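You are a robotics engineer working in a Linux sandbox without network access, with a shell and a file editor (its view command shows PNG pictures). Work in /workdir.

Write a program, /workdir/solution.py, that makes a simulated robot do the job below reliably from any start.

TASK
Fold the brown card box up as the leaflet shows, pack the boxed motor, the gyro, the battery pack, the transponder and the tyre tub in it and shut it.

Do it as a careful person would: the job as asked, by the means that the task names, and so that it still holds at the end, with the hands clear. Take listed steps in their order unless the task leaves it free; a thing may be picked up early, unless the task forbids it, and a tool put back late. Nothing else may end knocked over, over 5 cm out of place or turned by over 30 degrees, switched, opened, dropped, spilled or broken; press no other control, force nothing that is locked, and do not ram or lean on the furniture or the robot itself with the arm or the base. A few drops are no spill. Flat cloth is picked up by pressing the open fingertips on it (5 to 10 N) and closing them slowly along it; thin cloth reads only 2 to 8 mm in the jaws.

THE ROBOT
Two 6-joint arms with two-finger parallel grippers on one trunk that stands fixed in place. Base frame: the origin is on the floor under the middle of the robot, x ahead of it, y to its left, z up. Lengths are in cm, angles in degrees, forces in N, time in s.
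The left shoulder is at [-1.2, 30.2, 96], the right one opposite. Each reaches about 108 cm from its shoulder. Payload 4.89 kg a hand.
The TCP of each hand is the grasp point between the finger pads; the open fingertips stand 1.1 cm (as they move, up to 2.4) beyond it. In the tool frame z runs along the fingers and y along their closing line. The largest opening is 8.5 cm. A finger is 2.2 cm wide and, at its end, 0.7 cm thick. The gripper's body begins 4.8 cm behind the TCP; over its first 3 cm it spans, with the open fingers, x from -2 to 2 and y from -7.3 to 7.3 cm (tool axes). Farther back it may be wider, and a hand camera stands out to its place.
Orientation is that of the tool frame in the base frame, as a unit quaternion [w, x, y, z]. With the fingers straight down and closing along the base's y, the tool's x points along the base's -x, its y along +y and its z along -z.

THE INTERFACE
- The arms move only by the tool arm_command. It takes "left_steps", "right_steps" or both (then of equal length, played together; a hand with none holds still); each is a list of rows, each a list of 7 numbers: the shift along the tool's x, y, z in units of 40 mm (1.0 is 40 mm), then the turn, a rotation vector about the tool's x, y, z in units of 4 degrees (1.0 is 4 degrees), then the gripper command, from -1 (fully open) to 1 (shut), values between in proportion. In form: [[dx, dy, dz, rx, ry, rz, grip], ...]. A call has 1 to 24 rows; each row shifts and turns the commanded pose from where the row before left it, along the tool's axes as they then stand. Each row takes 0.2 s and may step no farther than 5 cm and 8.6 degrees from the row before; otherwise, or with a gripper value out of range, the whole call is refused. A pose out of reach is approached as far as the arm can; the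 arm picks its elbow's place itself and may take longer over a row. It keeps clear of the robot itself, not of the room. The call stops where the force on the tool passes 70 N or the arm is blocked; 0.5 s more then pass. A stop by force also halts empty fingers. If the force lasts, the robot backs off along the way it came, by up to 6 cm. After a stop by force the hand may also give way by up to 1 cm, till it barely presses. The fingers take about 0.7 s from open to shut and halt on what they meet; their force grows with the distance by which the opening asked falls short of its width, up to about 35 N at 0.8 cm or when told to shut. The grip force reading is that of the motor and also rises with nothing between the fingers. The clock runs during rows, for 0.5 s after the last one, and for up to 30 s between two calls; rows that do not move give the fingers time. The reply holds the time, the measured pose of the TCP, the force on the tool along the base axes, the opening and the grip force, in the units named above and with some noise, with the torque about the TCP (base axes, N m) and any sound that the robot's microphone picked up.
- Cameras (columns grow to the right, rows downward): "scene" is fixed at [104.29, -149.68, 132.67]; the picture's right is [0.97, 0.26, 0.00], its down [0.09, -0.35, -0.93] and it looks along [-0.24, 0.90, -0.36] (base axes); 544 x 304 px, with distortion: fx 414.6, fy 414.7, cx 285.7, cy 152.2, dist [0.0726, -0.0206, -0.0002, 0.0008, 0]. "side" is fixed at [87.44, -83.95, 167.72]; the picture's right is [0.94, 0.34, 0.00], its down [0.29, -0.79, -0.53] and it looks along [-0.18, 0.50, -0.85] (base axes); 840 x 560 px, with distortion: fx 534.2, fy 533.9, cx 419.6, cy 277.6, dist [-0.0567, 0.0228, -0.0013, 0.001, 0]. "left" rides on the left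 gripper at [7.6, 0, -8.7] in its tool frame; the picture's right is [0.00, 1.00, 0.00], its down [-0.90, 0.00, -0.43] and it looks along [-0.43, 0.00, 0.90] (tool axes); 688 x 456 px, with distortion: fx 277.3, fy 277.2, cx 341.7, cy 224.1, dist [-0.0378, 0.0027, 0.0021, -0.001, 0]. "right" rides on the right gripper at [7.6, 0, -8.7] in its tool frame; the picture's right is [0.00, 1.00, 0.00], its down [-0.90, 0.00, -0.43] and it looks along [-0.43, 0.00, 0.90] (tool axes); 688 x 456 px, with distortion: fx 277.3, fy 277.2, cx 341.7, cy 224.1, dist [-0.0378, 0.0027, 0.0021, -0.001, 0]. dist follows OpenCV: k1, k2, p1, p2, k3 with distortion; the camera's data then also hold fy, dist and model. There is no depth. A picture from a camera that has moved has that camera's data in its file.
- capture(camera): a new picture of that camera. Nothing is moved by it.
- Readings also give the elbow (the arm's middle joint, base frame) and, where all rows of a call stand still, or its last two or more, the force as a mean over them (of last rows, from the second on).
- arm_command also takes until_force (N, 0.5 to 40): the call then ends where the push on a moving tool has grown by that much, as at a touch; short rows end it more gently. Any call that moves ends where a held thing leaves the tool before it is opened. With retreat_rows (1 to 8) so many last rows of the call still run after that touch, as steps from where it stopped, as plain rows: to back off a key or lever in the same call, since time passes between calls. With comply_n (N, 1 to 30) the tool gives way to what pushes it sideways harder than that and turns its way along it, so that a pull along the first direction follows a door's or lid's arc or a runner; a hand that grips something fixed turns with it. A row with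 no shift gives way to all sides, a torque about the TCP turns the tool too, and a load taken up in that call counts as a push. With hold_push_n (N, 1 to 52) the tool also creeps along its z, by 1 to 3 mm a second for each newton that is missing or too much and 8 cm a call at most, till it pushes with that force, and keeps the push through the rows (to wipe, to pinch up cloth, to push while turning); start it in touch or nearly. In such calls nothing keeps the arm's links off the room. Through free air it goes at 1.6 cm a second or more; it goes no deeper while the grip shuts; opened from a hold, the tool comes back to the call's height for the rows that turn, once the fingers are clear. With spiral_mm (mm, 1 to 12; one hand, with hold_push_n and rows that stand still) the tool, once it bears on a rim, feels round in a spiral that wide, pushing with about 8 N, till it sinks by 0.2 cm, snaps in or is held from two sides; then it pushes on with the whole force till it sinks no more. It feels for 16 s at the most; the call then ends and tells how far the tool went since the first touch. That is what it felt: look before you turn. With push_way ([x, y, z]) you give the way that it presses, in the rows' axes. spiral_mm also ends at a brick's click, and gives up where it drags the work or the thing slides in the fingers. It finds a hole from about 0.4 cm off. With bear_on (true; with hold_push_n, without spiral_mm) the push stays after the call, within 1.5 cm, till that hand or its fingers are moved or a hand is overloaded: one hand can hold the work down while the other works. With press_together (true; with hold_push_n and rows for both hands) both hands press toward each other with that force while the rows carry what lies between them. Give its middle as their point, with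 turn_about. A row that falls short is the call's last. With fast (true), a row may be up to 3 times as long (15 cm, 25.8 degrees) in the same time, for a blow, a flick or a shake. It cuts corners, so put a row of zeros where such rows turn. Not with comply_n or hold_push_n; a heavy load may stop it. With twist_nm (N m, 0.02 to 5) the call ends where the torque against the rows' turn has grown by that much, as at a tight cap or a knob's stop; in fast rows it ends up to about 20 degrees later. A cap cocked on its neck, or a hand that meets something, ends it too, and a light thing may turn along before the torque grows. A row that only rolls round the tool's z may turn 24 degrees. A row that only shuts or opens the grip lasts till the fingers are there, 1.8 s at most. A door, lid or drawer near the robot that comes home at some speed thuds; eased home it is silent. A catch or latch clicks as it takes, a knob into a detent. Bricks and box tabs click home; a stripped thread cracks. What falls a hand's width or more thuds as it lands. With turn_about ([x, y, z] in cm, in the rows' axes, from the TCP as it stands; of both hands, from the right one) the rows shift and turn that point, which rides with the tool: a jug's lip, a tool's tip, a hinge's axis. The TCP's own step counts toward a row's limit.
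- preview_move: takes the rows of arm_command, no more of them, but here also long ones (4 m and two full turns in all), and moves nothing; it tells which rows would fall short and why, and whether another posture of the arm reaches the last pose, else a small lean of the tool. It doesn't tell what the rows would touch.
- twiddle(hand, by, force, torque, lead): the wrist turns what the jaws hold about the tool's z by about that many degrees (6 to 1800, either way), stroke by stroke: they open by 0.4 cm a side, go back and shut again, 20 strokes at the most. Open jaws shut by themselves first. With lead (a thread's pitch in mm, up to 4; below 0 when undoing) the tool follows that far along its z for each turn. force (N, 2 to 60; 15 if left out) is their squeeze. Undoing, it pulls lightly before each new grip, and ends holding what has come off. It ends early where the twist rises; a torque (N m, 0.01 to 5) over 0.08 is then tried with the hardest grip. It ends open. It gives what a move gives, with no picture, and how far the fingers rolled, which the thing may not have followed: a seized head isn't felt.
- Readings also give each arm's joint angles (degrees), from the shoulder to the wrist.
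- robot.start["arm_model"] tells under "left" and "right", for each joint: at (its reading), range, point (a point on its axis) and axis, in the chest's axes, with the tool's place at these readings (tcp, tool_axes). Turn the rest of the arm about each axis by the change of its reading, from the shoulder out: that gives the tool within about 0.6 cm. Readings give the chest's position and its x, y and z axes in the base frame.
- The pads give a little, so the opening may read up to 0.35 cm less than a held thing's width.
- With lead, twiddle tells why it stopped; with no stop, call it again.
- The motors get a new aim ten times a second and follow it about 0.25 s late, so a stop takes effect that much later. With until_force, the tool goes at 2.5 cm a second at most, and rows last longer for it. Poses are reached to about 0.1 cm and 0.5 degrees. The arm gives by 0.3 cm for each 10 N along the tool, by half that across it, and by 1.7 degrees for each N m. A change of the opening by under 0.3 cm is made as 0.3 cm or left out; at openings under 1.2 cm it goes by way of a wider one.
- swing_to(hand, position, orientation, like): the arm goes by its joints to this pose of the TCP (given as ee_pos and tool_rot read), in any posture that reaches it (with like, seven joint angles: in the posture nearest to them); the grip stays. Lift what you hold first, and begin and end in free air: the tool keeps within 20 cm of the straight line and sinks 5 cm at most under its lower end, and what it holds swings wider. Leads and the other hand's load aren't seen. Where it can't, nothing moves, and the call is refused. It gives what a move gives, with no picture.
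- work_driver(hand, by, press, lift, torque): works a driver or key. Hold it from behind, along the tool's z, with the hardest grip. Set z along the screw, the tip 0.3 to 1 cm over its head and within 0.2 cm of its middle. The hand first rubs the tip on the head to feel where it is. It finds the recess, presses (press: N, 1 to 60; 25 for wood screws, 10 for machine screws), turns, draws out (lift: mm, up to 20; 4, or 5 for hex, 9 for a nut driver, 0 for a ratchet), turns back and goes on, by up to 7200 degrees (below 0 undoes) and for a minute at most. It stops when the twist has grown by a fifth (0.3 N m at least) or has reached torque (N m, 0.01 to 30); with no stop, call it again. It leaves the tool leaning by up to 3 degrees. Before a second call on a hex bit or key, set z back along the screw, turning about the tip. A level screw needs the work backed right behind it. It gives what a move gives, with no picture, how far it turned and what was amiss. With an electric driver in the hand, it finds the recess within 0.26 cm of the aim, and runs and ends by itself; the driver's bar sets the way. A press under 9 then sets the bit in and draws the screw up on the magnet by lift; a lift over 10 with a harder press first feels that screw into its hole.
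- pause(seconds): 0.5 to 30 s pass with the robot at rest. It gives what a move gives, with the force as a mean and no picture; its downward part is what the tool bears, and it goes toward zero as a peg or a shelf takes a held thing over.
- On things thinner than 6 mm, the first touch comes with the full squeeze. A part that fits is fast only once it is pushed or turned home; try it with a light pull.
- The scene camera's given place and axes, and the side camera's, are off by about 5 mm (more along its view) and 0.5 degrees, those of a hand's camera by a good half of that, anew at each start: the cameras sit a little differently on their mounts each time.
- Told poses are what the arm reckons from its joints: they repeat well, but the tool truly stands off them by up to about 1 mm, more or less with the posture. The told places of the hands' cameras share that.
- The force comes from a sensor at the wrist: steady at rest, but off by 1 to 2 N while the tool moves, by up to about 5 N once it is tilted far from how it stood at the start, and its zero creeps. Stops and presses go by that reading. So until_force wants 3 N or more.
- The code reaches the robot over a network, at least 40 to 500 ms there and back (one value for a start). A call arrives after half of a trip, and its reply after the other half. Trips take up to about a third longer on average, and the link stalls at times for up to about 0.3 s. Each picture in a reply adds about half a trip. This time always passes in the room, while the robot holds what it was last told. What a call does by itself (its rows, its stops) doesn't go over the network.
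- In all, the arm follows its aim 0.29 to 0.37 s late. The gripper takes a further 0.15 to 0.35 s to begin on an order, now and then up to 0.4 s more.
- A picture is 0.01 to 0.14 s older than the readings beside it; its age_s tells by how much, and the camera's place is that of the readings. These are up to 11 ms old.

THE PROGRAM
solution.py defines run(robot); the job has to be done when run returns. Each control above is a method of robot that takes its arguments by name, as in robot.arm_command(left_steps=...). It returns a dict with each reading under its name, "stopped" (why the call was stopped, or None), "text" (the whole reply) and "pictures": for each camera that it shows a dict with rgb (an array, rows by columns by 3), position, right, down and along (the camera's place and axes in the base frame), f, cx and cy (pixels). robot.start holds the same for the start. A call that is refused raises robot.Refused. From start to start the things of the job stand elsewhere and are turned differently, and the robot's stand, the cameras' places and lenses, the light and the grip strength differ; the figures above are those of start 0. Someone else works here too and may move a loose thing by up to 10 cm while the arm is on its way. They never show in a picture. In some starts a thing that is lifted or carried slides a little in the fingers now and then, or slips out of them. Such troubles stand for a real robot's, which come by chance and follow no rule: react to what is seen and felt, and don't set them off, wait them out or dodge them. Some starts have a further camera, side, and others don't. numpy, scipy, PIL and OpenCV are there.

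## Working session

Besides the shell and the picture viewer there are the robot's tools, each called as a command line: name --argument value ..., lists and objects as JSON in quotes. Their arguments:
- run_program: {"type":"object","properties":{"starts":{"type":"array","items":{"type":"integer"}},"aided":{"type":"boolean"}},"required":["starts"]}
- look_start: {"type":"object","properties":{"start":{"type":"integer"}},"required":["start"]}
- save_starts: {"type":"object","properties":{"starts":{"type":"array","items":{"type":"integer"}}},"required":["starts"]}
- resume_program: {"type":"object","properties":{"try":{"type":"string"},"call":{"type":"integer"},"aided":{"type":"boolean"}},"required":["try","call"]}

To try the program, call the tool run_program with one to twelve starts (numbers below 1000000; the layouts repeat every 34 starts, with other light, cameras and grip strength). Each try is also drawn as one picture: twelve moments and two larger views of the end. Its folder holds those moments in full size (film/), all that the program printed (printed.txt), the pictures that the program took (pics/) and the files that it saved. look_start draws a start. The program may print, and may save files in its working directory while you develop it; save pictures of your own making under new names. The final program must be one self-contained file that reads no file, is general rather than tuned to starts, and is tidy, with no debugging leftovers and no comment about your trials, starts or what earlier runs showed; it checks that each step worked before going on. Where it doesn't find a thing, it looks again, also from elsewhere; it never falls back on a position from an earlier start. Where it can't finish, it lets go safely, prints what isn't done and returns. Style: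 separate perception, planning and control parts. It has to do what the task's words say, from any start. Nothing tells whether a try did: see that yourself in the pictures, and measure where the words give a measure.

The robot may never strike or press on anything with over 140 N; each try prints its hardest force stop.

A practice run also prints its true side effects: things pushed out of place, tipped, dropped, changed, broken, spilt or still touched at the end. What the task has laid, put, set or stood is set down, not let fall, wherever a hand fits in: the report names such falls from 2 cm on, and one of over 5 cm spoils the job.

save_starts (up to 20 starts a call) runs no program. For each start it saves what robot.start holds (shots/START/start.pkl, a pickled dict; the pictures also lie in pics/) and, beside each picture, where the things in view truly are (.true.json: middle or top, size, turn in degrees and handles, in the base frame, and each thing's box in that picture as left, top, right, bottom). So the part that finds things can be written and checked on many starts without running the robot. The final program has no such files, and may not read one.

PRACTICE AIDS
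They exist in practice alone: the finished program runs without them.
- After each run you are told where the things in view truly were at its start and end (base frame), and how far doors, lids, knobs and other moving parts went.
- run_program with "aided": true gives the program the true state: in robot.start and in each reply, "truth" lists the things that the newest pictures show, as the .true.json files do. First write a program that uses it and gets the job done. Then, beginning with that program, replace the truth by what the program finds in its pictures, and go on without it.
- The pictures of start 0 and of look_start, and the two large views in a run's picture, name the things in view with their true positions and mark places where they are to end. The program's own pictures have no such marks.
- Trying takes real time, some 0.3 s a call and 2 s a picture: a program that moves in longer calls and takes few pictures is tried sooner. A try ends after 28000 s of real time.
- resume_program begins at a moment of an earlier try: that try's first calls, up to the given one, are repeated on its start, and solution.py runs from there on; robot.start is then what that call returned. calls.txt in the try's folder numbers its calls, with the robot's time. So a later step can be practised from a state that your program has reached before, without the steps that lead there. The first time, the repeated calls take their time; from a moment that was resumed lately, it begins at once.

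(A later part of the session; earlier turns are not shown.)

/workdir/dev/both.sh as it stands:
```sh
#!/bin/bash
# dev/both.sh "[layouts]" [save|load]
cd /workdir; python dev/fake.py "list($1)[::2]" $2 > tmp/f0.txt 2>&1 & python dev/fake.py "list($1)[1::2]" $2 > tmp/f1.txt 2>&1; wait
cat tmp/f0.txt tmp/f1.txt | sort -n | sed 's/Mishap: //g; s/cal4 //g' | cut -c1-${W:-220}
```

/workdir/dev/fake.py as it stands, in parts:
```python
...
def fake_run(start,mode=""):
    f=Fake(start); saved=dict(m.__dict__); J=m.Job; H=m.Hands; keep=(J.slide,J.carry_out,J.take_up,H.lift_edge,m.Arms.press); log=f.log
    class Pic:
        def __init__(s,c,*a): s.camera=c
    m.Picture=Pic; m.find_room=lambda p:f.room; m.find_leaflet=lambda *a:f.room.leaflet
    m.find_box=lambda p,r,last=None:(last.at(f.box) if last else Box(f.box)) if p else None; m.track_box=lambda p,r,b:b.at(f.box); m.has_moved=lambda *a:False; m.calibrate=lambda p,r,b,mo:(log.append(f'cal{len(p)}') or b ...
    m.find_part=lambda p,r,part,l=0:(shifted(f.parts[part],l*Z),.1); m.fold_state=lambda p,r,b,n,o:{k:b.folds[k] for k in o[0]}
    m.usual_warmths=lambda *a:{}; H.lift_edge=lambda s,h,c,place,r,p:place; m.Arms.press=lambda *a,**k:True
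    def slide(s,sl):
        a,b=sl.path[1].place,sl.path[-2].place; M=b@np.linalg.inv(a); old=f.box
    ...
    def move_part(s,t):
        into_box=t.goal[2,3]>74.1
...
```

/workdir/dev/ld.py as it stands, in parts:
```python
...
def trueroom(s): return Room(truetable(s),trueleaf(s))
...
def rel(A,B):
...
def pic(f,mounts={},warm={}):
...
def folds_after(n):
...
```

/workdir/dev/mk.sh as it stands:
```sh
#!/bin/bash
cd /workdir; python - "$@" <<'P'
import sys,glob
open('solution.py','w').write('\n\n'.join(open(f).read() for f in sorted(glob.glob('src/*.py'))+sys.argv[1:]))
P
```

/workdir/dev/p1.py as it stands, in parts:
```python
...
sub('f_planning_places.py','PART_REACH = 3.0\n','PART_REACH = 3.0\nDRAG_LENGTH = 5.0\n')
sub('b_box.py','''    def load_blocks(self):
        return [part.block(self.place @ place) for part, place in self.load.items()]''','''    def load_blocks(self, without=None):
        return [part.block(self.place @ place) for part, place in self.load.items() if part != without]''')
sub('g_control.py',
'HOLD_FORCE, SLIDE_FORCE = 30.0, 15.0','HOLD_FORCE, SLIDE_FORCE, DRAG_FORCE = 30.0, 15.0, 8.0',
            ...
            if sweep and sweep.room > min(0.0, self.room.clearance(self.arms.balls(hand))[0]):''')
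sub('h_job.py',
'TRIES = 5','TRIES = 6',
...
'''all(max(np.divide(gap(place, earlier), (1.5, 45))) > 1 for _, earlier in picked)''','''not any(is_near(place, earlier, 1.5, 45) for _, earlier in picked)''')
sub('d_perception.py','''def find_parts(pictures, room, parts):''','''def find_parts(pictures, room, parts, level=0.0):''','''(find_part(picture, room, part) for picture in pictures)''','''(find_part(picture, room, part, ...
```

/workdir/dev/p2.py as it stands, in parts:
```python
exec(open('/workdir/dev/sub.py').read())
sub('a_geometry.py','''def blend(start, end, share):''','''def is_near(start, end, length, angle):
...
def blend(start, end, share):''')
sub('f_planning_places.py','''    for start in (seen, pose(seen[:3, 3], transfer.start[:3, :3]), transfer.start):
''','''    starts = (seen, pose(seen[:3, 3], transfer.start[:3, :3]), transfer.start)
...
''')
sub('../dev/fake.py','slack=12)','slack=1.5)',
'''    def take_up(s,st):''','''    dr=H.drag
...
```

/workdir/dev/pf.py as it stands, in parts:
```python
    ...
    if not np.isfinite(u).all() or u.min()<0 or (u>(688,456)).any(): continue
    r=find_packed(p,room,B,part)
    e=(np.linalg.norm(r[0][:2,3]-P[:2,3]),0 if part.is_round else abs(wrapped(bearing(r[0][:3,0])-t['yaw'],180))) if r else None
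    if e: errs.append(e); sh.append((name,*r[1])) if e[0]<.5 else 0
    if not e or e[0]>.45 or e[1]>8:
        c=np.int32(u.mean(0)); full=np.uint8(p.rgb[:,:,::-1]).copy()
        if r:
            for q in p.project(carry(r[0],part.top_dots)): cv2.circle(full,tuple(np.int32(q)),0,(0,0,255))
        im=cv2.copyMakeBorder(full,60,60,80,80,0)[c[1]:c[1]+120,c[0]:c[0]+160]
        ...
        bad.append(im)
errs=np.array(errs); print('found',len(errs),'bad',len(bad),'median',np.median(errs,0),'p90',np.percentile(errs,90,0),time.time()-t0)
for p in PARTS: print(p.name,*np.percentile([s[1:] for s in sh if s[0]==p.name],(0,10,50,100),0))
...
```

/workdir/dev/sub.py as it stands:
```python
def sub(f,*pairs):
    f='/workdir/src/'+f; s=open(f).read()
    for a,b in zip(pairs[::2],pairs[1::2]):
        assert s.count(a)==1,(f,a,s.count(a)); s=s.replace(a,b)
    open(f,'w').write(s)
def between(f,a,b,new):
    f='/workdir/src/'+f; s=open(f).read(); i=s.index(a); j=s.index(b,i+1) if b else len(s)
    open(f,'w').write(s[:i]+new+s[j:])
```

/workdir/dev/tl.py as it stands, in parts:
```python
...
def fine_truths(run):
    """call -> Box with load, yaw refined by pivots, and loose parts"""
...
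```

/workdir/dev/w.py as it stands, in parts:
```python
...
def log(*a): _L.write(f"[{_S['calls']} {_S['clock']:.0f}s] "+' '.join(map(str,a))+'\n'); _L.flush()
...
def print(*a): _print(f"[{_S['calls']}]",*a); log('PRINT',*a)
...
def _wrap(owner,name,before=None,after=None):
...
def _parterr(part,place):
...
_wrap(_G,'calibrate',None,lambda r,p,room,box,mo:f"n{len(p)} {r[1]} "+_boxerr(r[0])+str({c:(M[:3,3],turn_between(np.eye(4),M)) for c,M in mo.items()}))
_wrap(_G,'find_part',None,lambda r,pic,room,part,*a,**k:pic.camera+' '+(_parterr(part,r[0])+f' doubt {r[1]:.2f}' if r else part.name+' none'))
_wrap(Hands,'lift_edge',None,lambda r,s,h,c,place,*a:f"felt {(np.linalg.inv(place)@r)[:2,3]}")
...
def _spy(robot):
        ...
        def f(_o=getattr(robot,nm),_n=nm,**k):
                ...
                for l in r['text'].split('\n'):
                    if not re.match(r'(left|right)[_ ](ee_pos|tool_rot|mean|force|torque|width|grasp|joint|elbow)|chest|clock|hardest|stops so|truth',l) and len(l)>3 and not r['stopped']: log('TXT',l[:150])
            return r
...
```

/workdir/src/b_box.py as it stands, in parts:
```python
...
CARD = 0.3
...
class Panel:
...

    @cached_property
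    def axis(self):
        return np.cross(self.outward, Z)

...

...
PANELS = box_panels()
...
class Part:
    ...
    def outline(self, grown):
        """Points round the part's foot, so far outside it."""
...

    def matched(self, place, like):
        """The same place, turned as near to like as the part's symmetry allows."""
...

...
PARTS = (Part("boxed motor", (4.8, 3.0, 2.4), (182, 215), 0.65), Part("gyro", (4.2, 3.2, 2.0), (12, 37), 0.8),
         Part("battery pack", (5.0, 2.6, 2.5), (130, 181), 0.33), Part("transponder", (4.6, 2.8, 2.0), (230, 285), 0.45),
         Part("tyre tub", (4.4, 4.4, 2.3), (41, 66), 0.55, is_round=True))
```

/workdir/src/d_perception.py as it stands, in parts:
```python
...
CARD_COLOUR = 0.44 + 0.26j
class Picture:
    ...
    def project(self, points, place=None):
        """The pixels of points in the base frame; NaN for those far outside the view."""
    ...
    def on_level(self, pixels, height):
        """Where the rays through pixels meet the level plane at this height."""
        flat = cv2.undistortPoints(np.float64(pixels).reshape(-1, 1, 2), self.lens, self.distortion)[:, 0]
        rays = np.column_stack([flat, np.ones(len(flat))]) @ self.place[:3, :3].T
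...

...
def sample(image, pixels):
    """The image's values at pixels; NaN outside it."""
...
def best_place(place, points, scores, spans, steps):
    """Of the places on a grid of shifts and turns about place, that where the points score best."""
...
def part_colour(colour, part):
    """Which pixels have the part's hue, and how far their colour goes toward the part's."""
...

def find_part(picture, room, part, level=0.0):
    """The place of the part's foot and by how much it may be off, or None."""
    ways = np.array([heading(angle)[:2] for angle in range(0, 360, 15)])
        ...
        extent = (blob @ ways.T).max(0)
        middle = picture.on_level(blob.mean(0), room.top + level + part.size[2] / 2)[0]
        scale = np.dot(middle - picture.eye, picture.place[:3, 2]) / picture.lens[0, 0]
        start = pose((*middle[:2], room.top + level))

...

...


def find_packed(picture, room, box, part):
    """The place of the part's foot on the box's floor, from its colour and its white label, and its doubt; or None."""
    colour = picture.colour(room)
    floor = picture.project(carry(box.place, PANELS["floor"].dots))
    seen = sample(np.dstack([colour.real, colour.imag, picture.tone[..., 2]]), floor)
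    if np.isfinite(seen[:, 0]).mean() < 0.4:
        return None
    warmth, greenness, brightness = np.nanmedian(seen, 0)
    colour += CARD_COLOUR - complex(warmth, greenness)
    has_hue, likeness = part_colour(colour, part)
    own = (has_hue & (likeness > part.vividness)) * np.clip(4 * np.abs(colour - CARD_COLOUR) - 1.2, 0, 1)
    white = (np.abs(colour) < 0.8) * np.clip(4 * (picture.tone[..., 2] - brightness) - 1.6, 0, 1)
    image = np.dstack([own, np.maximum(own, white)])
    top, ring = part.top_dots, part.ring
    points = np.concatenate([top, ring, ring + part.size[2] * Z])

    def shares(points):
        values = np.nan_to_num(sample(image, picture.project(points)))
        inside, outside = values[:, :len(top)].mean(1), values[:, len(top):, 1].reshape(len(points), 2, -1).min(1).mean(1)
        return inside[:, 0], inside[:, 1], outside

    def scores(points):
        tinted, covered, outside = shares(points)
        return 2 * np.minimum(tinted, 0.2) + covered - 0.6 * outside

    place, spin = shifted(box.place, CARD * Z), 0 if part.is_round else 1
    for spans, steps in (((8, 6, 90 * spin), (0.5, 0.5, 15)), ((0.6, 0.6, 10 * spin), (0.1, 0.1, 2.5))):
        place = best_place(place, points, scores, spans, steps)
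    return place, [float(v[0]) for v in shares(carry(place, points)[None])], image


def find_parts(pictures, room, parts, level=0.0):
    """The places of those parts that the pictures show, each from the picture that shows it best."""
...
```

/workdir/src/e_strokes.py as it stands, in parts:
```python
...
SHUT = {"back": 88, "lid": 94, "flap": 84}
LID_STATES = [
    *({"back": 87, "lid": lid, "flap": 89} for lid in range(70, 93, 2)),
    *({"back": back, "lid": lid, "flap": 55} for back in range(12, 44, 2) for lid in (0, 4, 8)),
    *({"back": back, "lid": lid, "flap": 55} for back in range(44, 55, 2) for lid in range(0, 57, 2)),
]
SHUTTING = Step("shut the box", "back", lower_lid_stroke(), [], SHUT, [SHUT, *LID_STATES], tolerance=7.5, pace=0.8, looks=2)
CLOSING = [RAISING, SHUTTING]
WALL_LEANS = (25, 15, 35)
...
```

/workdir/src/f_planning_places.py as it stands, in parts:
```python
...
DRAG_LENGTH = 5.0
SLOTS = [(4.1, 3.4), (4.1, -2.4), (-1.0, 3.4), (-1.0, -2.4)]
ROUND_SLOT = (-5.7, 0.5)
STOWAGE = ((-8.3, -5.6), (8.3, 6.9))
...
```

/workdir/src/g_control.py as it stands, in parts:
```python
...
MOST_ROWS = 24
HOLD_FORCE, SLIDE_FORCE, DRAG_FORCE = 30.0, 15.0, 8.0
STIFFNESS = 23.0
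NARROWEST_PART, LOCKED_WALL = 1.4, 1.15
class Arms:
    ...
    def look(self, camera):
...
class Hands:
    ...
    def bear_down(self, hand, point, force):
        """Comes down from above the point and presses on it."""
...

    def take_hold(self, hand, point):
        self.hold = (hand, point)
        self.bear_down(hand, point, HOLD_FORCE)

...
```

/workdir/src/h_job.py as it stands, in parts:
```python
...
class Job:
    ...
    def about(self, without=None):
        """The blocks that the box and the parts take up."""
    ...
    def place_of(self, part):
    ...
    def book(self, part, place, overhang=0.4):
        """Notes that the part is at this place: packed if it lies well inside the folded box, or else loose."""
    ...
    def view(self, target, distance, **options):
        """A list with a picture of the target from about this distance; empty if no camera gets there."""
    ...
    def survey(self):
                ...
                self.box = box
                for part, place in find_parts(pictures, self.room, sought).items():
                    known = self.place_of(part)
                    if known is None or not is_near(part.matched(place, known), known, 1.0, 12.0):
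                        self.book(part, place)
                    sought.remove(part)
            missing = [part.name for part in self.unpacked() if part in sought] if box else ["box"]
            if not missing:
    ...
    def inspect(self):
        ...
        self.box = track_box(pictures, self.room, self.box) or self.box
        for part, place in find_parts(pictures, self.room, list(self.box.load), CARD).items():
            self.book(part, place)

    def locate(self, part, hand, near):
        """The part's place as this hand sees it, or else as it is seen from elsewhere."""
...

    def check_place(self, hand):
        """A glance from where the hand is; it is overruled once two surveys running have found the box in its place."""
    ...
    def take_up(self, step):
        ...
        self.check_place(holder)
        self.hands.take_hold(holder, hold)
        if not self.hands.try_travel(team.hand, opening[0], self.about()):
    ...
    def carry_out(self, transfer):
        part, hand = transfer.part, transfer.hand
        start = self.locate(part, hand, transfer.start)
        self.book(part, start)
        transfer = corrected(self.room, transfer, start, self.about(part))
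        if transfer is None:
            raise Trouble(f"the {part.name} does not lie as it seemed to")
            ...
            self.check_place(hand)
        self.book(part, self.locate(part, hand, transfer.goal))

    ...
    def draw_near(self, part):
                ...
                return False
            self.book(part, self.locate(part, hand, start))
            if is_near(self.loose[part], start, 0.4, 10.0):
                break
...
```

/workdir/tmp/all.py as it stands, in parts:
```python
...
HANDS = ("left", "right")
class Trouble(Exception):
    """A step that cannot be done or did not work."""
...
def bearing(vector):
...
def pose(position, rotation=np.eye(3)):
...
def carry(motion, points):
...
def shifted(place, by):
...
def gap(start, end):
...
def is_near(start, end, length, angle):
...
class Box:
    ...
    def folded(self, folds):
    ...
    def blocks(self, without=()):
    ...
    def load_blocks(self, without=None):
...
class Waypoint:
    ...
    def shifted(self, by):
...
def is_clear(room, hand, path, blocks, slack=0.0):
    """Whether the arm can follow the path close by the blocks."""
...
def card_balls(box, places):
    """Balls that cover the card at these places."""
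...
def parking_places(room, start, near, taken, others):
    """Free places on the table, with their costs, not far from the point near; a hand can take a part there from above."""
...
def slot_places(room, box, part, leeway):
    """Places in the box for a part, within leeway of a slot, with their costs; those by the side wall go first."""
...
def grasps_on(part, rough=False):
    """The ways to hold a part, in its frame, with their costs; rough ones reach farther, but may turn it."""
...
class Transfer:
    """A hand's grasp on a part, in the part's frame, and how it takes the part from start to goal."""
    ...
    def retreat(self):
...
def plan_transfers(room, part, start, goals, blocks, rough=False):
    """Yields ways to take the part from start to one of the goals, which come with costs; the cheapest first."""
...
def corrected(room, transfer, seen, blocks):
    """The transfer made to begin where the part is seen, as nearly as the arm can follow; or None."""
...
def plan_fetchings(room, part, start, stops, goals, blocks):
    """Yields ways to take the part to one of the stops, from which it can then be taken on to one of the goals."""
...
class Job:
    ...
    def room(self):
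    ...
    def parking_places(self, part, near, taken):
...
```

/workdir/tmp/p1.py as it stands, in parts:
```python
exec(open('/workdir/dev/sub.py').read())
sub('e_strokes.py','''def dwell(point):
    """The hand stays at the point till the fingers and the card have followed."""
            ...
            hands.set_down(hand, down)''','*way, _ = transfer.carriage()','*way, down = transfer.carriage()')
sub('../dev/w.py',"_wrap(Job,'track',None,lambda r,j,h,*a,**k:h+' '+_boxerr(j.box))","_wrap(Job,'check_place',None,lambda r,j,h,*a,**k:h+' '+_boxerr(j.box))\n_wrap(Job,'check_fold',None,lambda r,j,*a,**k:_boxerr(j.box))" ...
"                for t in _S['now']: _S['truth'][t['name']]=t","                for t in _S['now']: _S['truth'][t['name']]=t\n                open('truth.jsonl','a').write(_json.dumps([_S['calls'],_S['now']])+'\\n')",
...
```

View /workdir/tmp/m.png

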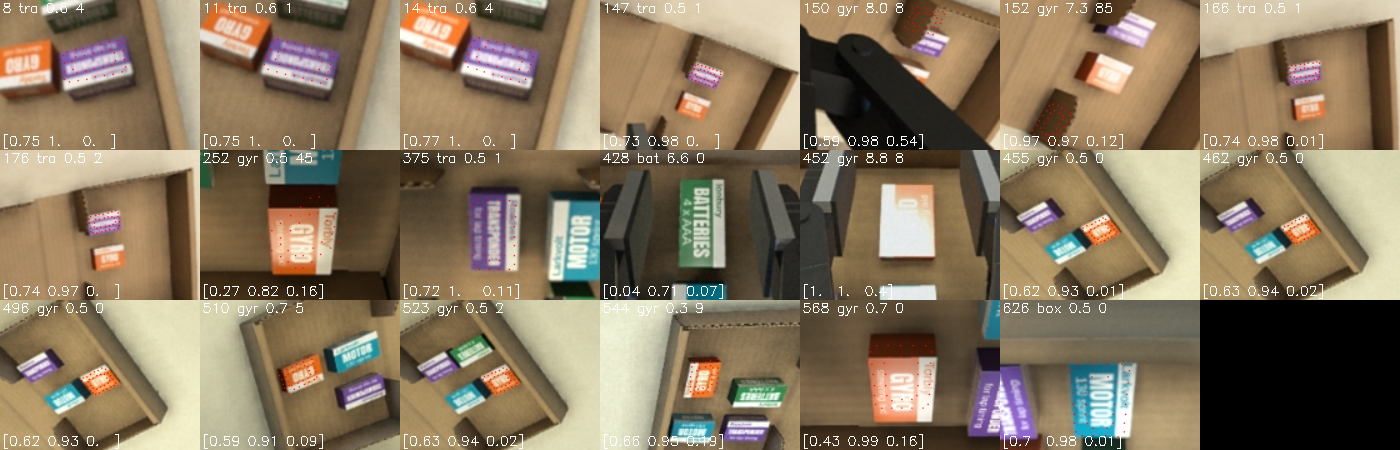

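```bash
cd /workdir/dev; cat > e12.py <<'EOF'
exec(open('/workdir/dev/sub.py').read())
between('d_perception.py','def find_packed(','def find_parts(','''def find_packed(picture, room, box, part):
    """The place of the part's foot on the box's floor, by its colour and its white label, and its doubt; or None."""
    colour = picture.colour(room)
    floor = sample(np.dstack([colour.real, colour.imag, picture.tone[..., ::2]]),
                   picture.project(carry(box.place, PANELS["floor"].dots)))
    if np.isfinite(floor[:, 0]).mean() < 0.4:
        return None
    warmth, greenness, red, blue = np.nanmedian(floor, 0)
    colour += CARD_COLOUR - complex(warmth, greenness)
    has_hue, likeness = part_colour(colour, part)
    light = np.clip(picture.tone.max(-1) - red, -1, 0.2)
    own = (has_hue & (likeness > 0.7 * part.vividness)) * np.clip(4 * np.abs(colour - CARD_COLOUR) - 1.0, 0, 1)
    white = (np.abs(colour) < 1.0) * np.clip(4 * (picture.tone[..., 2] - blue) - 1.4, 0, 1)
    image = np.dstack([own, white, np.maximum(own, white), light])
    top, ring = np.concatenate([part.outline(-0.2), part.outline(-0.8)]) + part.size[2] * Z, part.outline(0.2)
    points = np.concatenate([top, ring, ring + part.size[2] * Z])

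    def scores(points):
        values = np.nan_to_num(sample(image, picture.project(points)))
        own, white, filled, light = values[:, :len(top)].mean(1).T
        spilled = values[:, len(top):, 2].reshape(len(points), 2, -1).min(1).mean(1)
        return 2 * np.minimum(own, 0.15) + 2 * np.minimum(white, 0.1) + filled + 0.5 * light - 0.6 * spilled

    place, spin = shifted(box.place, CARD * Z), 0 if part.is_round else 1
    for spans, steps in (((8, 6, 90 * spin), (0.4, 0.4, 10)), ((0.6, 0.6, 8 * spin), (0.1, 0.1, 2))):
        place = best_place(place, points, scores, spans, steps)
    return place, [scores(carry(place, points)[None])[0], sample(own, picture.project(carry(place, top))).mean()]


''')
between('b_box.py','    @cached_property\n    def ring(','    def matched(','')
sub('../dev/pf.py','carry(r[0],part.top_dots)','carry(r[0],part.outline(0)+part.size[2]*Z)',
"errs=np.array(errs);","print('absent',*[(a,np.round(b,2).tolist()) for a,b in sorted(fp,key=lambda x:-x[1][0])[:25]],len(fp)); errs=np.array(errs);",
"    r=find_packed(p,room,B,part)\n","""    r=find_packed(p,room,B,part)
    for q in PARTS:
        if not any(o[0]==run and o[5]==q.name and o[1]<=n and .15<o[7] for o in D):
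            a=find_packed(p,room,B,q)
            if a: fp.append((q.name[:3]+str(i),a[1]))
""")
EOF
python e12.py; python pf.py
```

```text
absent ('gyr7', [1.600000023841858, 0.25]) ('gyr10', [1.559999942779541, 0.6200000047683716]) ('gyr13', [1.5499999523162842, 0.6100000143051147]) ('gyr14', [1.5099999904632568, 0.6299999952316284]) ('gyr11', [1.5, 0.6200000047683716]) ('gyr8', [1.5, 0.6000000238418579]) ('box624', [1.2899999618530273, 0.0]) ('gyr294', [1.2400000095367432, 0.0]) ('gyr192', [1.2300000190734863, 0.0]) ('tra71', [1.2200000286102295, 0.0]) ('tra220', [1.2200000286102295, 0.0]) ('tra221', [1.2100000381469727, 0.0]) ('gyr293', [1.190000057220459, 0.15000000596046448]) ('box355', [1.1799999475479126, 0.0]) ('tra72', [1.1799999475479126, 0.0]) ('gyr539', [1.1699999570846558, 0.0]) ('box349', [1.159999966621399, 0.0]) ('box351', [1.159999966621399, 0.0]) ('bat570', [1.149999976158142, 0.0]) ('bat571', [1.149999976158142, 0.0]) ('bat573', [1.149999976158142, 0.0]) ('gyr538', [1.149999976158142, 0.0]) ('box238', [1.1399999856948853, 0.0]) ('bat145', [1.1399999856948853, 0.0]) ('bat147', [1.1399999856948853, 0.0]) 432
found 231 bad 11 median [0.21 1.  ] p90 [0.37 3.  ] 185.3839409351349
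boxed motor [1.51 0.34] [1.55 0.67] [1.58 0.76] [1.6  0.86]
gyro [1.38 0.13] [1.47 0.36] [1.52 0.62] [1.6  0.78]
battery pack [1.25 0.  ] [1.52 0.29] [1.57 0.53] [1.6  0.73]
transponder [1.44 0.65] [1.52 0.75] [1.57 0.79] [1.6 0.9]
tyre tub [1.46 0.35] [1.52 0.37] [1.58 0.5 ] [1.6 0.5]
```

View /workdir/tmp/m.png

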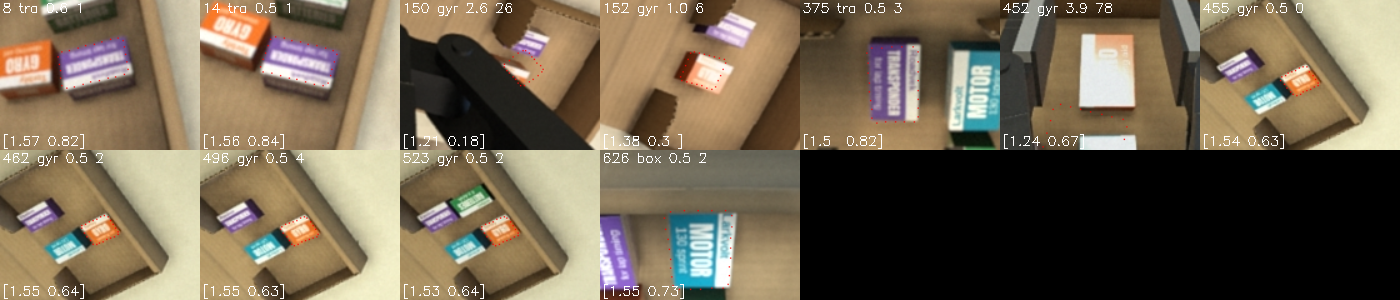

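```bash
cd /workdir/dev; cat > e12.py <<'EOF'
exec(open('/workdir/dev/sub.py').read())
sub('d_perception.py','''    return place, [scores(carry(place, points)[None])[0], sample(own, picture.project(carry(place, top))).mean()]
''','''    score = scores(carry(place, points)[None])[0]
    return (place, 1.6 - score + gap(place, picture.place)[0] / picture.lens[0, 0]) if score > 1.38 else None
''','''def find_part(picture, room, part, level=0.0):
    """The place of the part's foot and by how much it may be off, or None."""''','''def find_loose(picture, room, part):
    """The place of the part's foot on the table and by how much it may be off, or None."""''',
"room.top + level + part.size[2] / 2)[0]","room.top + part.size[2] / 2)[0]","room.top + level))","room.top))")
between('d_perception.py','def find_parts(',None,'''def find_part(pictures, room, box, part):
    """The part's place, in the box or on the table, from the picture that shows it best; or None."""
    sightings = [box.is_locked and find_packed(picture, room, box, part) or find_loose(picture, room, part)
                 for picture in pictures]
    return min(filter(None, sightings), key=lambda sighting: sighting[1], default=[None])[0]
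''')
sub('h_job.py','''                for part, place in find_parts(pictures, self.room, sought).items():
                    known = self.place_of(part)
                    if known is None or not is_near(part.matched(place, known), known, 1.0, 12.0):
                        self.book(part, place)
                    sought.remove(part)
''','''                sought = [part for part in sought if not self.sight(part, pictures, 1.0)]
''','''        for part, place in find_parts(pictures, self.room, list(self.box.load), CARD).items():
            self.book(part, place)
''','''        for part in list(self.box.load):
            self.sight(part, pictures)
''')
between('h_job.py','    def locate(','    def check_place(','''    def sight(self, part, pictures, tolerance=0.0):
        """Books the part where the pictures show it, unless that is within tolerance; returns whether they show it."""
        seen, known = find_part(pictures, self.room, self.box, part), self.place_of(part)
        if seen is not None and known is not None:
            seen = part.matched(seen, known)
        if seen is not None and (known is None or not is_near(seen, known, tolerance, 12 * tolerance)):
            self.book(part, seen)
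        return seen is not None

    def locate(self, part, hand):
        """The part's place as this hand sees it, or else as it is seen from elsewhere."""
        if not (self.sight(part, [self.look(hand)])
                or self.sight(part, self.view(self.place_of(part)[:3, 3], 26.0, unlike=[self.arms.place(hand)]))):
            raise Trouble(f"the {part.name} is not in sight")
        return self.place_of(part)

''')
sub('h_job.py','''        start = self.locate(part, hand, transfer.start)
        self.book(part, start)
        transfer = corrected(self.room, transfer, start, self.about(part))
''','''        transfer = corrected(self.room, transfer, self.locate(part, hand), self.about(part))
''','''        self.book(part, self.locate(part, hand, transfer.goal))''','''        self.locate(part, hand)''',
'''            self.book(part, self.locate(part, hand, start))
            if is_near(self.loose[part], start, 0.4, 10.0):''','''            if is_near(self.locate(part, hand), start, 0.4, 10.0):''',
'''        self.book(part, self.locate(part, hand, start))
        return True''','''        self.locate(part, hand)
        return True''')
sub('../dev/w.py','''_wrap(_G,'find_part',None,lambda r,pic,room,part,*a,**k:pic.camera+' '+(_parterr(part,r[0])+f' doubt {r[1]:.2f}' if r else part.name+' none'))''',
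'''_wrap(_G,'find_part',None,lambda r,pics,room,box,part:(pics[-1].camera if pics else 'no')+' '+(_parterr(part,r) if r is not None else part.name+' none'))''')
sub('../dev/fake.py','m.find_part=lambda p,r,part,l=0:(shifted(f.parts[part],l*Z),.1)','m.find_part=lambda p,r,b,part:f.parts[part] if p else None')
sub('g_control.py','''HOLD_FORCE, SLIDE_FORCE, DRAG_FORCE = 30.0, 15.0, 8.0
''','''HOLD_FORCES = {"floor": 30.0, "lid": 30.0, "top": 18.0}
SLIDE_FORCE, DRAG_FORCE = 15.0, 8.0
''','''    def take_hold(self, hand, point):
        self.hold = (hand, point)
        self.bear_down(hand, point, HOLD_FORCE)''','''    def take_hold(self, hand, point, force):
        self.hold = (hand, point)
        self.bear_down(hand, point, force)''')
sub('h_job.py','self.hands.take_hold(holder, hold)','self.hands.take_hold(holder, hold, HOLD_FORCES[step.held])')
sub('e_strokes.py','''[SHUT, *LID_STATES], tolerance=7.5, pace=0.8, looks=2)''','''[SHUT, *LID_STATES],
                tolerance=7.5, held="top", pace=0.8, looks=2)''')
EOF
python e12.py; cd ..; W=200 dev/lg.sh 068_start11 0 45;  W=200 dev/lg.sh 068_start11 590 610; W=200 dev/lg.sh 068_start20 10 40; grep -n "out of reach" -B4 runs/068_start2[06]/log.txt | cut -c1-260
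```

```text
[4 10s] calibrate -> n4 True boxerr [ 0.15 -0.06] -0.1{left: (([0.26, 0.16, 0.42]), ([-0.21,  0.01, -0.04])), right: (([-0.07,  0.13, -0.34]), ([-0.15,  0.34, -0.02]))}
[6 17s] survey -> boxerr [ 0.15 -0.06] -0.1 at (52.7,17.6,104) boxed motor err [-0.25  0.25] -1; battery pack err [0.11 0.32] 4; transponder err [0.18 0.36] -0; tyre tub err [-0.03  0.21] 4; gyro err 
[6 17s] plan_place -> 13 steps none cpu12
[6 17s] plan_place -> 12 steps (36.0,13.5,119) cpu15
[8 55s] carry_out ======== tyre tub right lean 0 h5.0 (15.4,8.6,132) > (7.0,31.0,132) {}
[12 64s] grip -> right 0.0 got 0.0
[13 66s] grip -> right 6.9 got 6.95
[14 69s] carry_out TROUBLE the fingers did not close on the tyre tub
[14 69s] settle_in TROUBLE the fingers did not close on the tyre tub
[14 69s] PRINT Mishap: the fingers did not close on the tyre tub.
[17 79s] TXT left hand out of reach, approached as far as the arm can: row 7 (row 7: the arm would meet the other arm; short by 1.1 cm and 1.0 degrees)
[17 79s] survey TROUBLE a pose was out of reach
[17 79s] PRINT Mishap: a pose was out of reach.
[25 99s] survey -> boxerr [0.13 0.01] -0.1 at (52.8,17.7,104) boxed motor err [-0.25  0.25] -1; battery pack err [0.11 0.32] 4; transponder err [0.18 0.36] -0; gyro err [-0.37 -0.09] -3; tyre tub err 
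[25 99s] plan_place -> 13 steps none cpu10
[25 99s] plan_place -> 12 steps (36.0,13.5,119) cpu14
[28 136s] carry_out ======== tyre tub right lean 0 h5.0 (8.7,6.5,3) > (7.0,31.0,3) {}
[32 145s] grip -> right 0.0 got 4.33
[35 155s] STOP row 10 (right hand): the force on the tool changed by as much as was asked; {right: ([ 1., -1.,  1.])}
[36 157s] grip -> right 5.3 got 5.31
[38 160s] carry_out -> tyre tub err [-0.03 -0.04] -46
[38 160s] slide left from (52.8,17.7,104)
[42 174s] check_place -> left boxerr [0.13 0.01] -0.1
[590 1663s] STOP row 8 (left hand): the force on the tool changed by as much as was asked; {left: ([-0., -0.,  1.])}
[591 1665s] grip -> left 4.2 got 4.16
[593 1667s] check_place -> left boxerr [ 0.04 -0.11] 0.0
[596 1673s] carry_out TROUBLE the gyro is not in sight
[596 1673s] PRINT Mishap: the gyro is not in sight.
[603 1690s] survey -> boxerr [ 0.03 -0.13] 0.0 at (47.8,15.0,124) tyre tub err [-0.01  0.02] -46
[603 1690s] draw_near ======== tyre tub (7.0,30.9,3)
[603 1690s] draw_near -> False (7.0,30.9,3) tyre tub err [-0.01  0.02] -46 cpu3
[603 1690s] PRINT Mishap: no hand can take the tyre tub.
[609 1735s] survey -> boxerr [ 0.05 -0.12] 0.0 at (47.8,15.0,124) tyre tub err [-0.01  0.02] -46 cpu3
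[609 1735s] draw_near ======== tyre tub (7.0,30.9,3)
[609 1735s] draw_near -> False (7.0,30.9,3) tyre tub err [-0.01  0.02] -46
[609 1735s] PRINT Mishap: no hand can take the tyre tub.
[11 51s] grip -> left 0.0 got 2.77
[14 59s] STOP row 8 (left hand): the force on the tool changed by as much as was asked; {left: ([0., 0., 1.])}
[15 61s] grip -> left 3.8 got 3.85
[17 64s] carry_out -> transponder err [ 0.06 -0.19] 1
[19 73s] carry_out ======== tyre tub left lean 0 h5.0 (27.8,15.6,130) > (21.0,33.0,130) {}
[23 82s] grip -> left 0.0 got 0.0
[24 85s] grip -> left 7.0 got 7.07
[25 87s] carry_out TROUBLE the fingers did not close on the tyre tub
[25 87s] settle_in TROUBLE the fingers did not close on the tyre tub
[25 87s] PRINT Mishap: the fingers did not close on the tyre tub.
[31 99s] survey -> boxerr [0.23 0.16] -0.3 at (52.0,18.2,-90) boxed motor err [-0.2 -0.4] 2; gyro err [ 0.18 -0.03] 20; battery pack err [-0.13 -0.42] -5; transponder err [-0.17 -0.2 ] 5; tyre tub err
[31 99s] plan_place -> 13 steps (30.0,9.0,-90) cpu9
[32 115s] carry_out ======== tyre tub left lean 0 h5.0 (21.8,21.5,86) > (19.0,33.0,86) {}
[36 124s] grip -> left 0.0 got 4.37
[39 133s] STOP row 9 (left hand): the force on the tool changed by as much as was asked; {left: ([ 1., -0.,  1.])}
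[40 135s] grip -> left 5.4 got 5.4
runs/068_start20/log.txt-238-[462 1250s] STOP stopped in row 7 (left hand): the force on the tool changed by as much as was asked; the commanded pose now lies on the row's line, as far along as th {'left': array([-0., -1.,  1.])}
runs/068_start20/log.txt-239-[463 1252s] grip -> left 3.8 got 3.85 cpu0
runs/068_start20/log.txt-240-[465 1254s] check_place -> left boxerr [0.1  0.13] -0.5 cpu0
runs/068_start20/log.txt-241-[466 1254s] find_part -> left transponder none cpu0
runs/068_start20/log.txt:242:[468 1264s] TXT right hand out of reach, approached as far as the arm can: row 11 (row 11: the arm would meet the other arm; short by 1.8 cm and 0.0 degrees)
runs/068_start20/log.txt:243:[468 1264s] carry_out TROUBLE a pose was out of reach
runs/068_start20/log.txt:244:[468 1264s] PRINT Mishap: a pose was out of reach.
runs/068_start20/log.txt:245:[469 1265s] TXT left hand out of reach, approached as far as the arm can: row 1 (row 1: the arm would meet the other arm; short by 0.9 cm and 0.0 degrees)
--
runs/068_start26/log.txt-412-[715 1820s] find_part -> right tyre tub none cpu0
runs/068_start26/log.txt-413-[717 1826s] find_part -> right tyre tub err [-0.18  0.05] -11 doubt 0.15 cpu0
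runs/068_start26/log.txt-414-[717 1826s] carry_out -> tyre tub err [ 0.08 -0.03] -67 cpu1
runs/068_start26/log.txt-415-[717 1826s] take_up ======== raise the lid
runs/068_start26/log.txt:416:[718 1831s] TXT right hand out of reach, approached as far as the arm can: row 19 (row 19: the arm would meet the robot's body; short by 3.4 cm and 5.0 degrees)
runs/068_start26/log.txt:417:[718 1831s] take_up TROUBLE a pose was out of reach
runs/068_start26/log.txt:418:[718 1831s] PRINT Mishap: a pose was out of reach.
```

```bash
cd /workdir; awk '{n=substr($1,2)+0; if (n>=478 && n<=603) print}' runs/068_start11/log.txt | grep -v "grip\|STOP\|press\|check_place" | cut -c1-200 | grep -v "find_part.*none" | head -70
```

```text
[478 1333s] carry_out ======== transponder right lean 15 h8.5 (14.4,24.5,126) > (42.6,16.5,34) {}
[479 1333s] find_part -> right transponder err [-0.11  0.02] -1 doubt 0.21 cpu0
[489 1359s] find_part -> right transponder err [-0.42 -0.07] 0 doubt 0.38 cpu0
[489 1359s] carry_out -> transponder err [0.05 0.13] 0 cpu0
[492 1372s] carry_out ======== battery pack left lean 15 h8.5 (80.5,26.4,129) > (45.4,12.3,-146) {}
[493 1372s] find_part -> left battery pack err [0.16 0.3 ] 4 doubt 0.35 cpu0
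[504 1399s] find_part -> left battery pack err [0.06 0.04] 3 doubt 0.50 cpu0
[504 1399s] carry_out -> battery pack err [-0.29  0.16] 3 cpu0
[505 1404s] carry_out ======== boxed motor left lean 44 h8.5 (82.8,6.2,39) > (47.6,20.0,34) {}
[506 1404s] find_part -> left boxed motor err [0.01 0.23] 3 doubt 0.24 cpu0
[519 1437s] carry_out TROUBLE the boxed motor is not in sight
[519 1437s] PRINT Mishap: the boxed motor is not in sight.
[523 1446s] find_part -> left boxed motor err [-0.58  0.5 ] 3 doubt 0.62 cpu0
[523 1446s] find_part -> left boxed motor err [0.28 0.69] -1 doubt 0.67 cpu0
[523 1446s] find_part -> left gyro err [-0.3   0.23] -1 doubt 0.32 cpu0
[523 1446s] find_part -> left battery pack err [0.09 0.37] -5 doubt 0.72 cpu0
[523 1446s] find_part -> left transponder err [-0.19  0.16] 2 doubt 0.53 cpu0
[523 1446s] find_part -> left transponder err [0.2  0.11] 5 doubt 0.45 cpu0
[523 1446s] find_part -> left tyre tub err [0.01 0.15] 36 doubt 0.24 cpu0
[525 1452s] find_part -> left transponder err [ 0.26 -0.13] 5 doubt 0.40 cpu0
[525 1452s] find_part -> left boxed motor err [-0.04  0.27] 5 doubt 0.43 cpu0
[525 1452s] survey -> boxerr [ 0.04 -0.11] 0.0 at (47.8,15.0,124) gyro err [-0.37 -0.09] -3; tyre tub err [-0.01  0.02] -46 cpu3
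[525 1452s] draw_near ======== gyro (83.2,36.8,121)
[529 1467s] find_part -> left gyro err [0.18 0.16] 0 doubt 0.16 cpu0
[535 1488s] find_part -> left gyro err [0.   0.24] 1 doubt 0.25 cpu0
[551 1531s] find_part -> left gyro err [-0.11  0.15] 6 doubt 0.32 cpu0
[551 1531s] draw_near -> True (79.7,33.7,109) gyro err [-0.11  0.15] 6 cpu5
[551 1531s] draw_near ======== gyro (79.7,33.7,109)
[555 1548s] find_part -> left gyro err [-0.27 -0.24] -3 doubt 0.53 cpu0
[559 1556s] find_part -> left gyro err [-0.38 -0.09] -3 doubt 0.55 cpu0
[571 1579s] find_part -> left gyro err [-0.29 -0.09] -2 doubt 0.44 cpu0
[571 1579s] draw_near -> True (76.7,31.5,117) gyro err [-0.29 -0.09] -2 cpu5
[572 1588s] carry_out ======== gyro left lean 44 h5.0 (76.7,31.5,117) > (69.0,21.0,117) {}
[573 1588s] find_part -> left gyro err [-0.31 -0.15] 3 doubt 0.46 cpu0
[582 1610s] find_part -> left gyro err [-0.29 -0.16] -4 doubt 0.46 cpu0
[582 1610s] carry_out -> gyro err [-0.14 -0.12] 4 cpu0
[583 1642s] carry_out ======== gyro left lean 0 h8.5 (69.1,21.0,125) > (51.5,14.4,-146) {}
[584 1642s] find_part -> left gyro err [-0.01 -0.03] -7 doubt 0.32 cpu0
[596 1673s] carry_out TROUBLE the gyro is not in sight
[596 1673s] PRINT Mishap: the gyro is not in sight.
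[601 1685s] find_part -> left boxed motor err [-0.52  0.49] 4 doubt 0.55 cpu0
[601 1685s] find_part -> left boxed motor err [0.28 0.62] -1 doubt 0.67 cpu0
[601 1685s] find_part -> left gyro err [ 0.28 -0.06] 5 doubt 0.46 cpu0
[601 1685s] find_part -> left transponder err [-0.22  0.17] 2 doubt 0.54 cpu0
[601 1685s] find_part -> left tyre tub err [0.05 0.11] 38 doubt 0.25 cpu0
[603 1690s] find_part -> left transponder err [ 0.3  -0.15] 3 doubt 0.44 cpu0
[603 1690s] find_part -> left boxed motor err [-0.02  0.28] 5 doubt 0.43 cpu0
[603 1690s] survey -> boxerr [ 0.03 -0.13] 0.0 at (47.8,15.0,124) tyre tub err [-0.01  0.02] -46 cpu2
[603 1690s] draw_near ======== tyre tub (7.0,30.9,3)
[603 1690s] draw_near -> False (7.0,30.9,3) tyre tub err [-0.01  0.02] -46 cpu3
[603 1690s] PRINT Mishap: no hand can take the tyre tub.
```

```bash
cd /workdir/dev; cat > dbg11.py <<'EOF'
from tl import *
run='068_start11'; room=trueroom(11); T=fine_truths(run); box=T[max(T)]; box=box.folded({**folds_after(11)})
tub=PARTS[4]; print({p.name:(M[:2,3],bearing(M[:3,0])) for p,M in box.load.items()}, box.folds)
start=room.table@pose((7,30.9,0)); blocks=box.blocks()+box.load_blocks()
for lee in (.8,np.inf):
    sl=slot_places(room,box,tub,lee); print(lee,[(round(c,1),rel(box.place,p)[:2]) for c,p in sl[::12]])
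    t=time.time(); print('direct',next(plan_transfers(room,tub,start,sl,blocks),None) is not None,time.time()-t)
    ok=set()
    for c,p in sl:
        for h in HANDS:
            for cost,g in grasps_on(tub)[:9]:
                tr=Transfer(tub,h,g,1.4,p,p)
                if is_clear(room,h,tr.retreat(),blocks): ok.add((h,tuple(rel(box.place,p)[:2].round(1))))
    print(ok)
    stops=parking_places(room,start,(start+box.place)[:3,3]/2,card_balls(box,[box.place]),[]); print([rel(room.table,p)[:2] for c,p in stops[::8]])
    t=time.time(); print('fetch',next(plan_fetchings(room,tub,start,stops,sl,blocks),None) is not None,time.time()-t)
EOF
python dbg11.py 2>&1 | sed 's/array//g; s/np.float64//g' | cut -c1-700
```

```text
{'boxed motor': (([ 3.98, -2.68]), -89.90093245878505), 'gyro': (([-2.67, -2.54]), 90.09906754121495), 'battery pack': (([-0.74,  3.75]), -86.90093245878506), 'transponder': (([4.15, 3.48]), 90.09906754121495)} {'left wing': 95, 'left back ear': 93, 'left': 90, 'lid': -0.0, 'flap': 55, 'back': 0.0, 'left front ear': 93, 'right wing': 95, 'inner': 96, 'top': 83, 'front': 90, 'right front ear': 93, 'right back ear': 93, 'right': 90}
0.8 []
direct False 2.0503997802734375e-05
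set()
[([25., 23.]), ([21., 21.]), ([19., 25.]), ([17., 19.]), ([15., 23.]), ([31., 27.]), ([13., 27.]), ([13., 17.]), ([11., 21.]), ([ 9., 25.]), ([11., 13.]), ([11.,  7.])]
fetch False 2.002716064453125e-05
inf [((-0.3), ([-5.4,  2.7]))]
direct False 0.9336650371551514
{('left', ((-5.4), (2.7)))}
[([25., 23.]), ([21., 21.]), ([19., 25.]), ([17., 19.]), ([15., 23.]), ([31., 27.]), ([13., 27.]), ([13., 17.]), ([11., 21.]), ([ 9., 25.]), ([11., 13.]), ([11.,  7.])]
fetch True 1.0801331996917725
```

```bash
cd /workdir/dev; cat > e12.py <<'EOF'
exec(open('/workdir/dev/sub.py').read())
sub('f_planning_places.py','(-1.0, 3.4), (-1.0, -2.4)]','(-1.2, 3.4), (-1.2, -2.4)]','ROUND_SLOT = (-5.7, 0.5)','ROUND_SLOT = (-5.8, 0.5)')
sub('../dev/w.py',"log('TXT',l[:150])","log('TXT',l[:170],*([r[h+'_joint angles'] for h in HANDS] if 'short' in l else []))")
EOF
python e12.py; cd ..; dev/both.sh "[3,11,14,26]" load; dev/mk.sh dev/w.py
```

```text
                                          ~~~~^^^^^^^^^
                                ~~~~~~~~^^^^^^^^^^^^^^^^^
    f.T,f.w,f.box,parts,folds=pickle.load(open(fn,'rb')); f.parts={p:parts[p.name] for p in PARTS}; f.start.update(f.rep())
    for a in eval(sys.argv[1]): fake_run(a,*sys.argv[2:])
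  File "/workdir/dev/fake.py", line 73, in fake_run
  File "/workdir/dev/fake.py", line 83, in <module>
FileNotFoundError: [Errno 2] No such file or directory: '/workdir/tmp/pk26.pkl'
Traceback (most recent call last):
3 boxR0h8@4,3,-1 traR0h8@4,-2,1 batR44h8@-1,3,-1 gyrR44h5>69,17 gyrR0h8@-1,-2,-1 tyrR0h8@-6,0,2 l3 l3 OK | sim 305 calls 96 pics 24 cpu 10
11 traR0h8@4,3,-1 boxL30h8@4,-2,-1 batL15h8@-1,3,-1 Dgyrl50>80,35 Dgyrl32>77,32 gyrL44h5>57,21 [the gyro does not lie as it seemed to.] gyrL0h8@-1,-2,1 tyrR0h8@-6,0,0 r3 r3 OK | sim 398 calls 124 pics 32 cpu 21
14 gyrR15h8@4,3,1 batR15h8@-1,3,-1 boxR0h8@4,-2,1 traR0h8@-1,-2,-1 tyrR0h8@-6,0,-2 l3 l3 OK | sim 300 calls 92 pics 22 cpu 9
```

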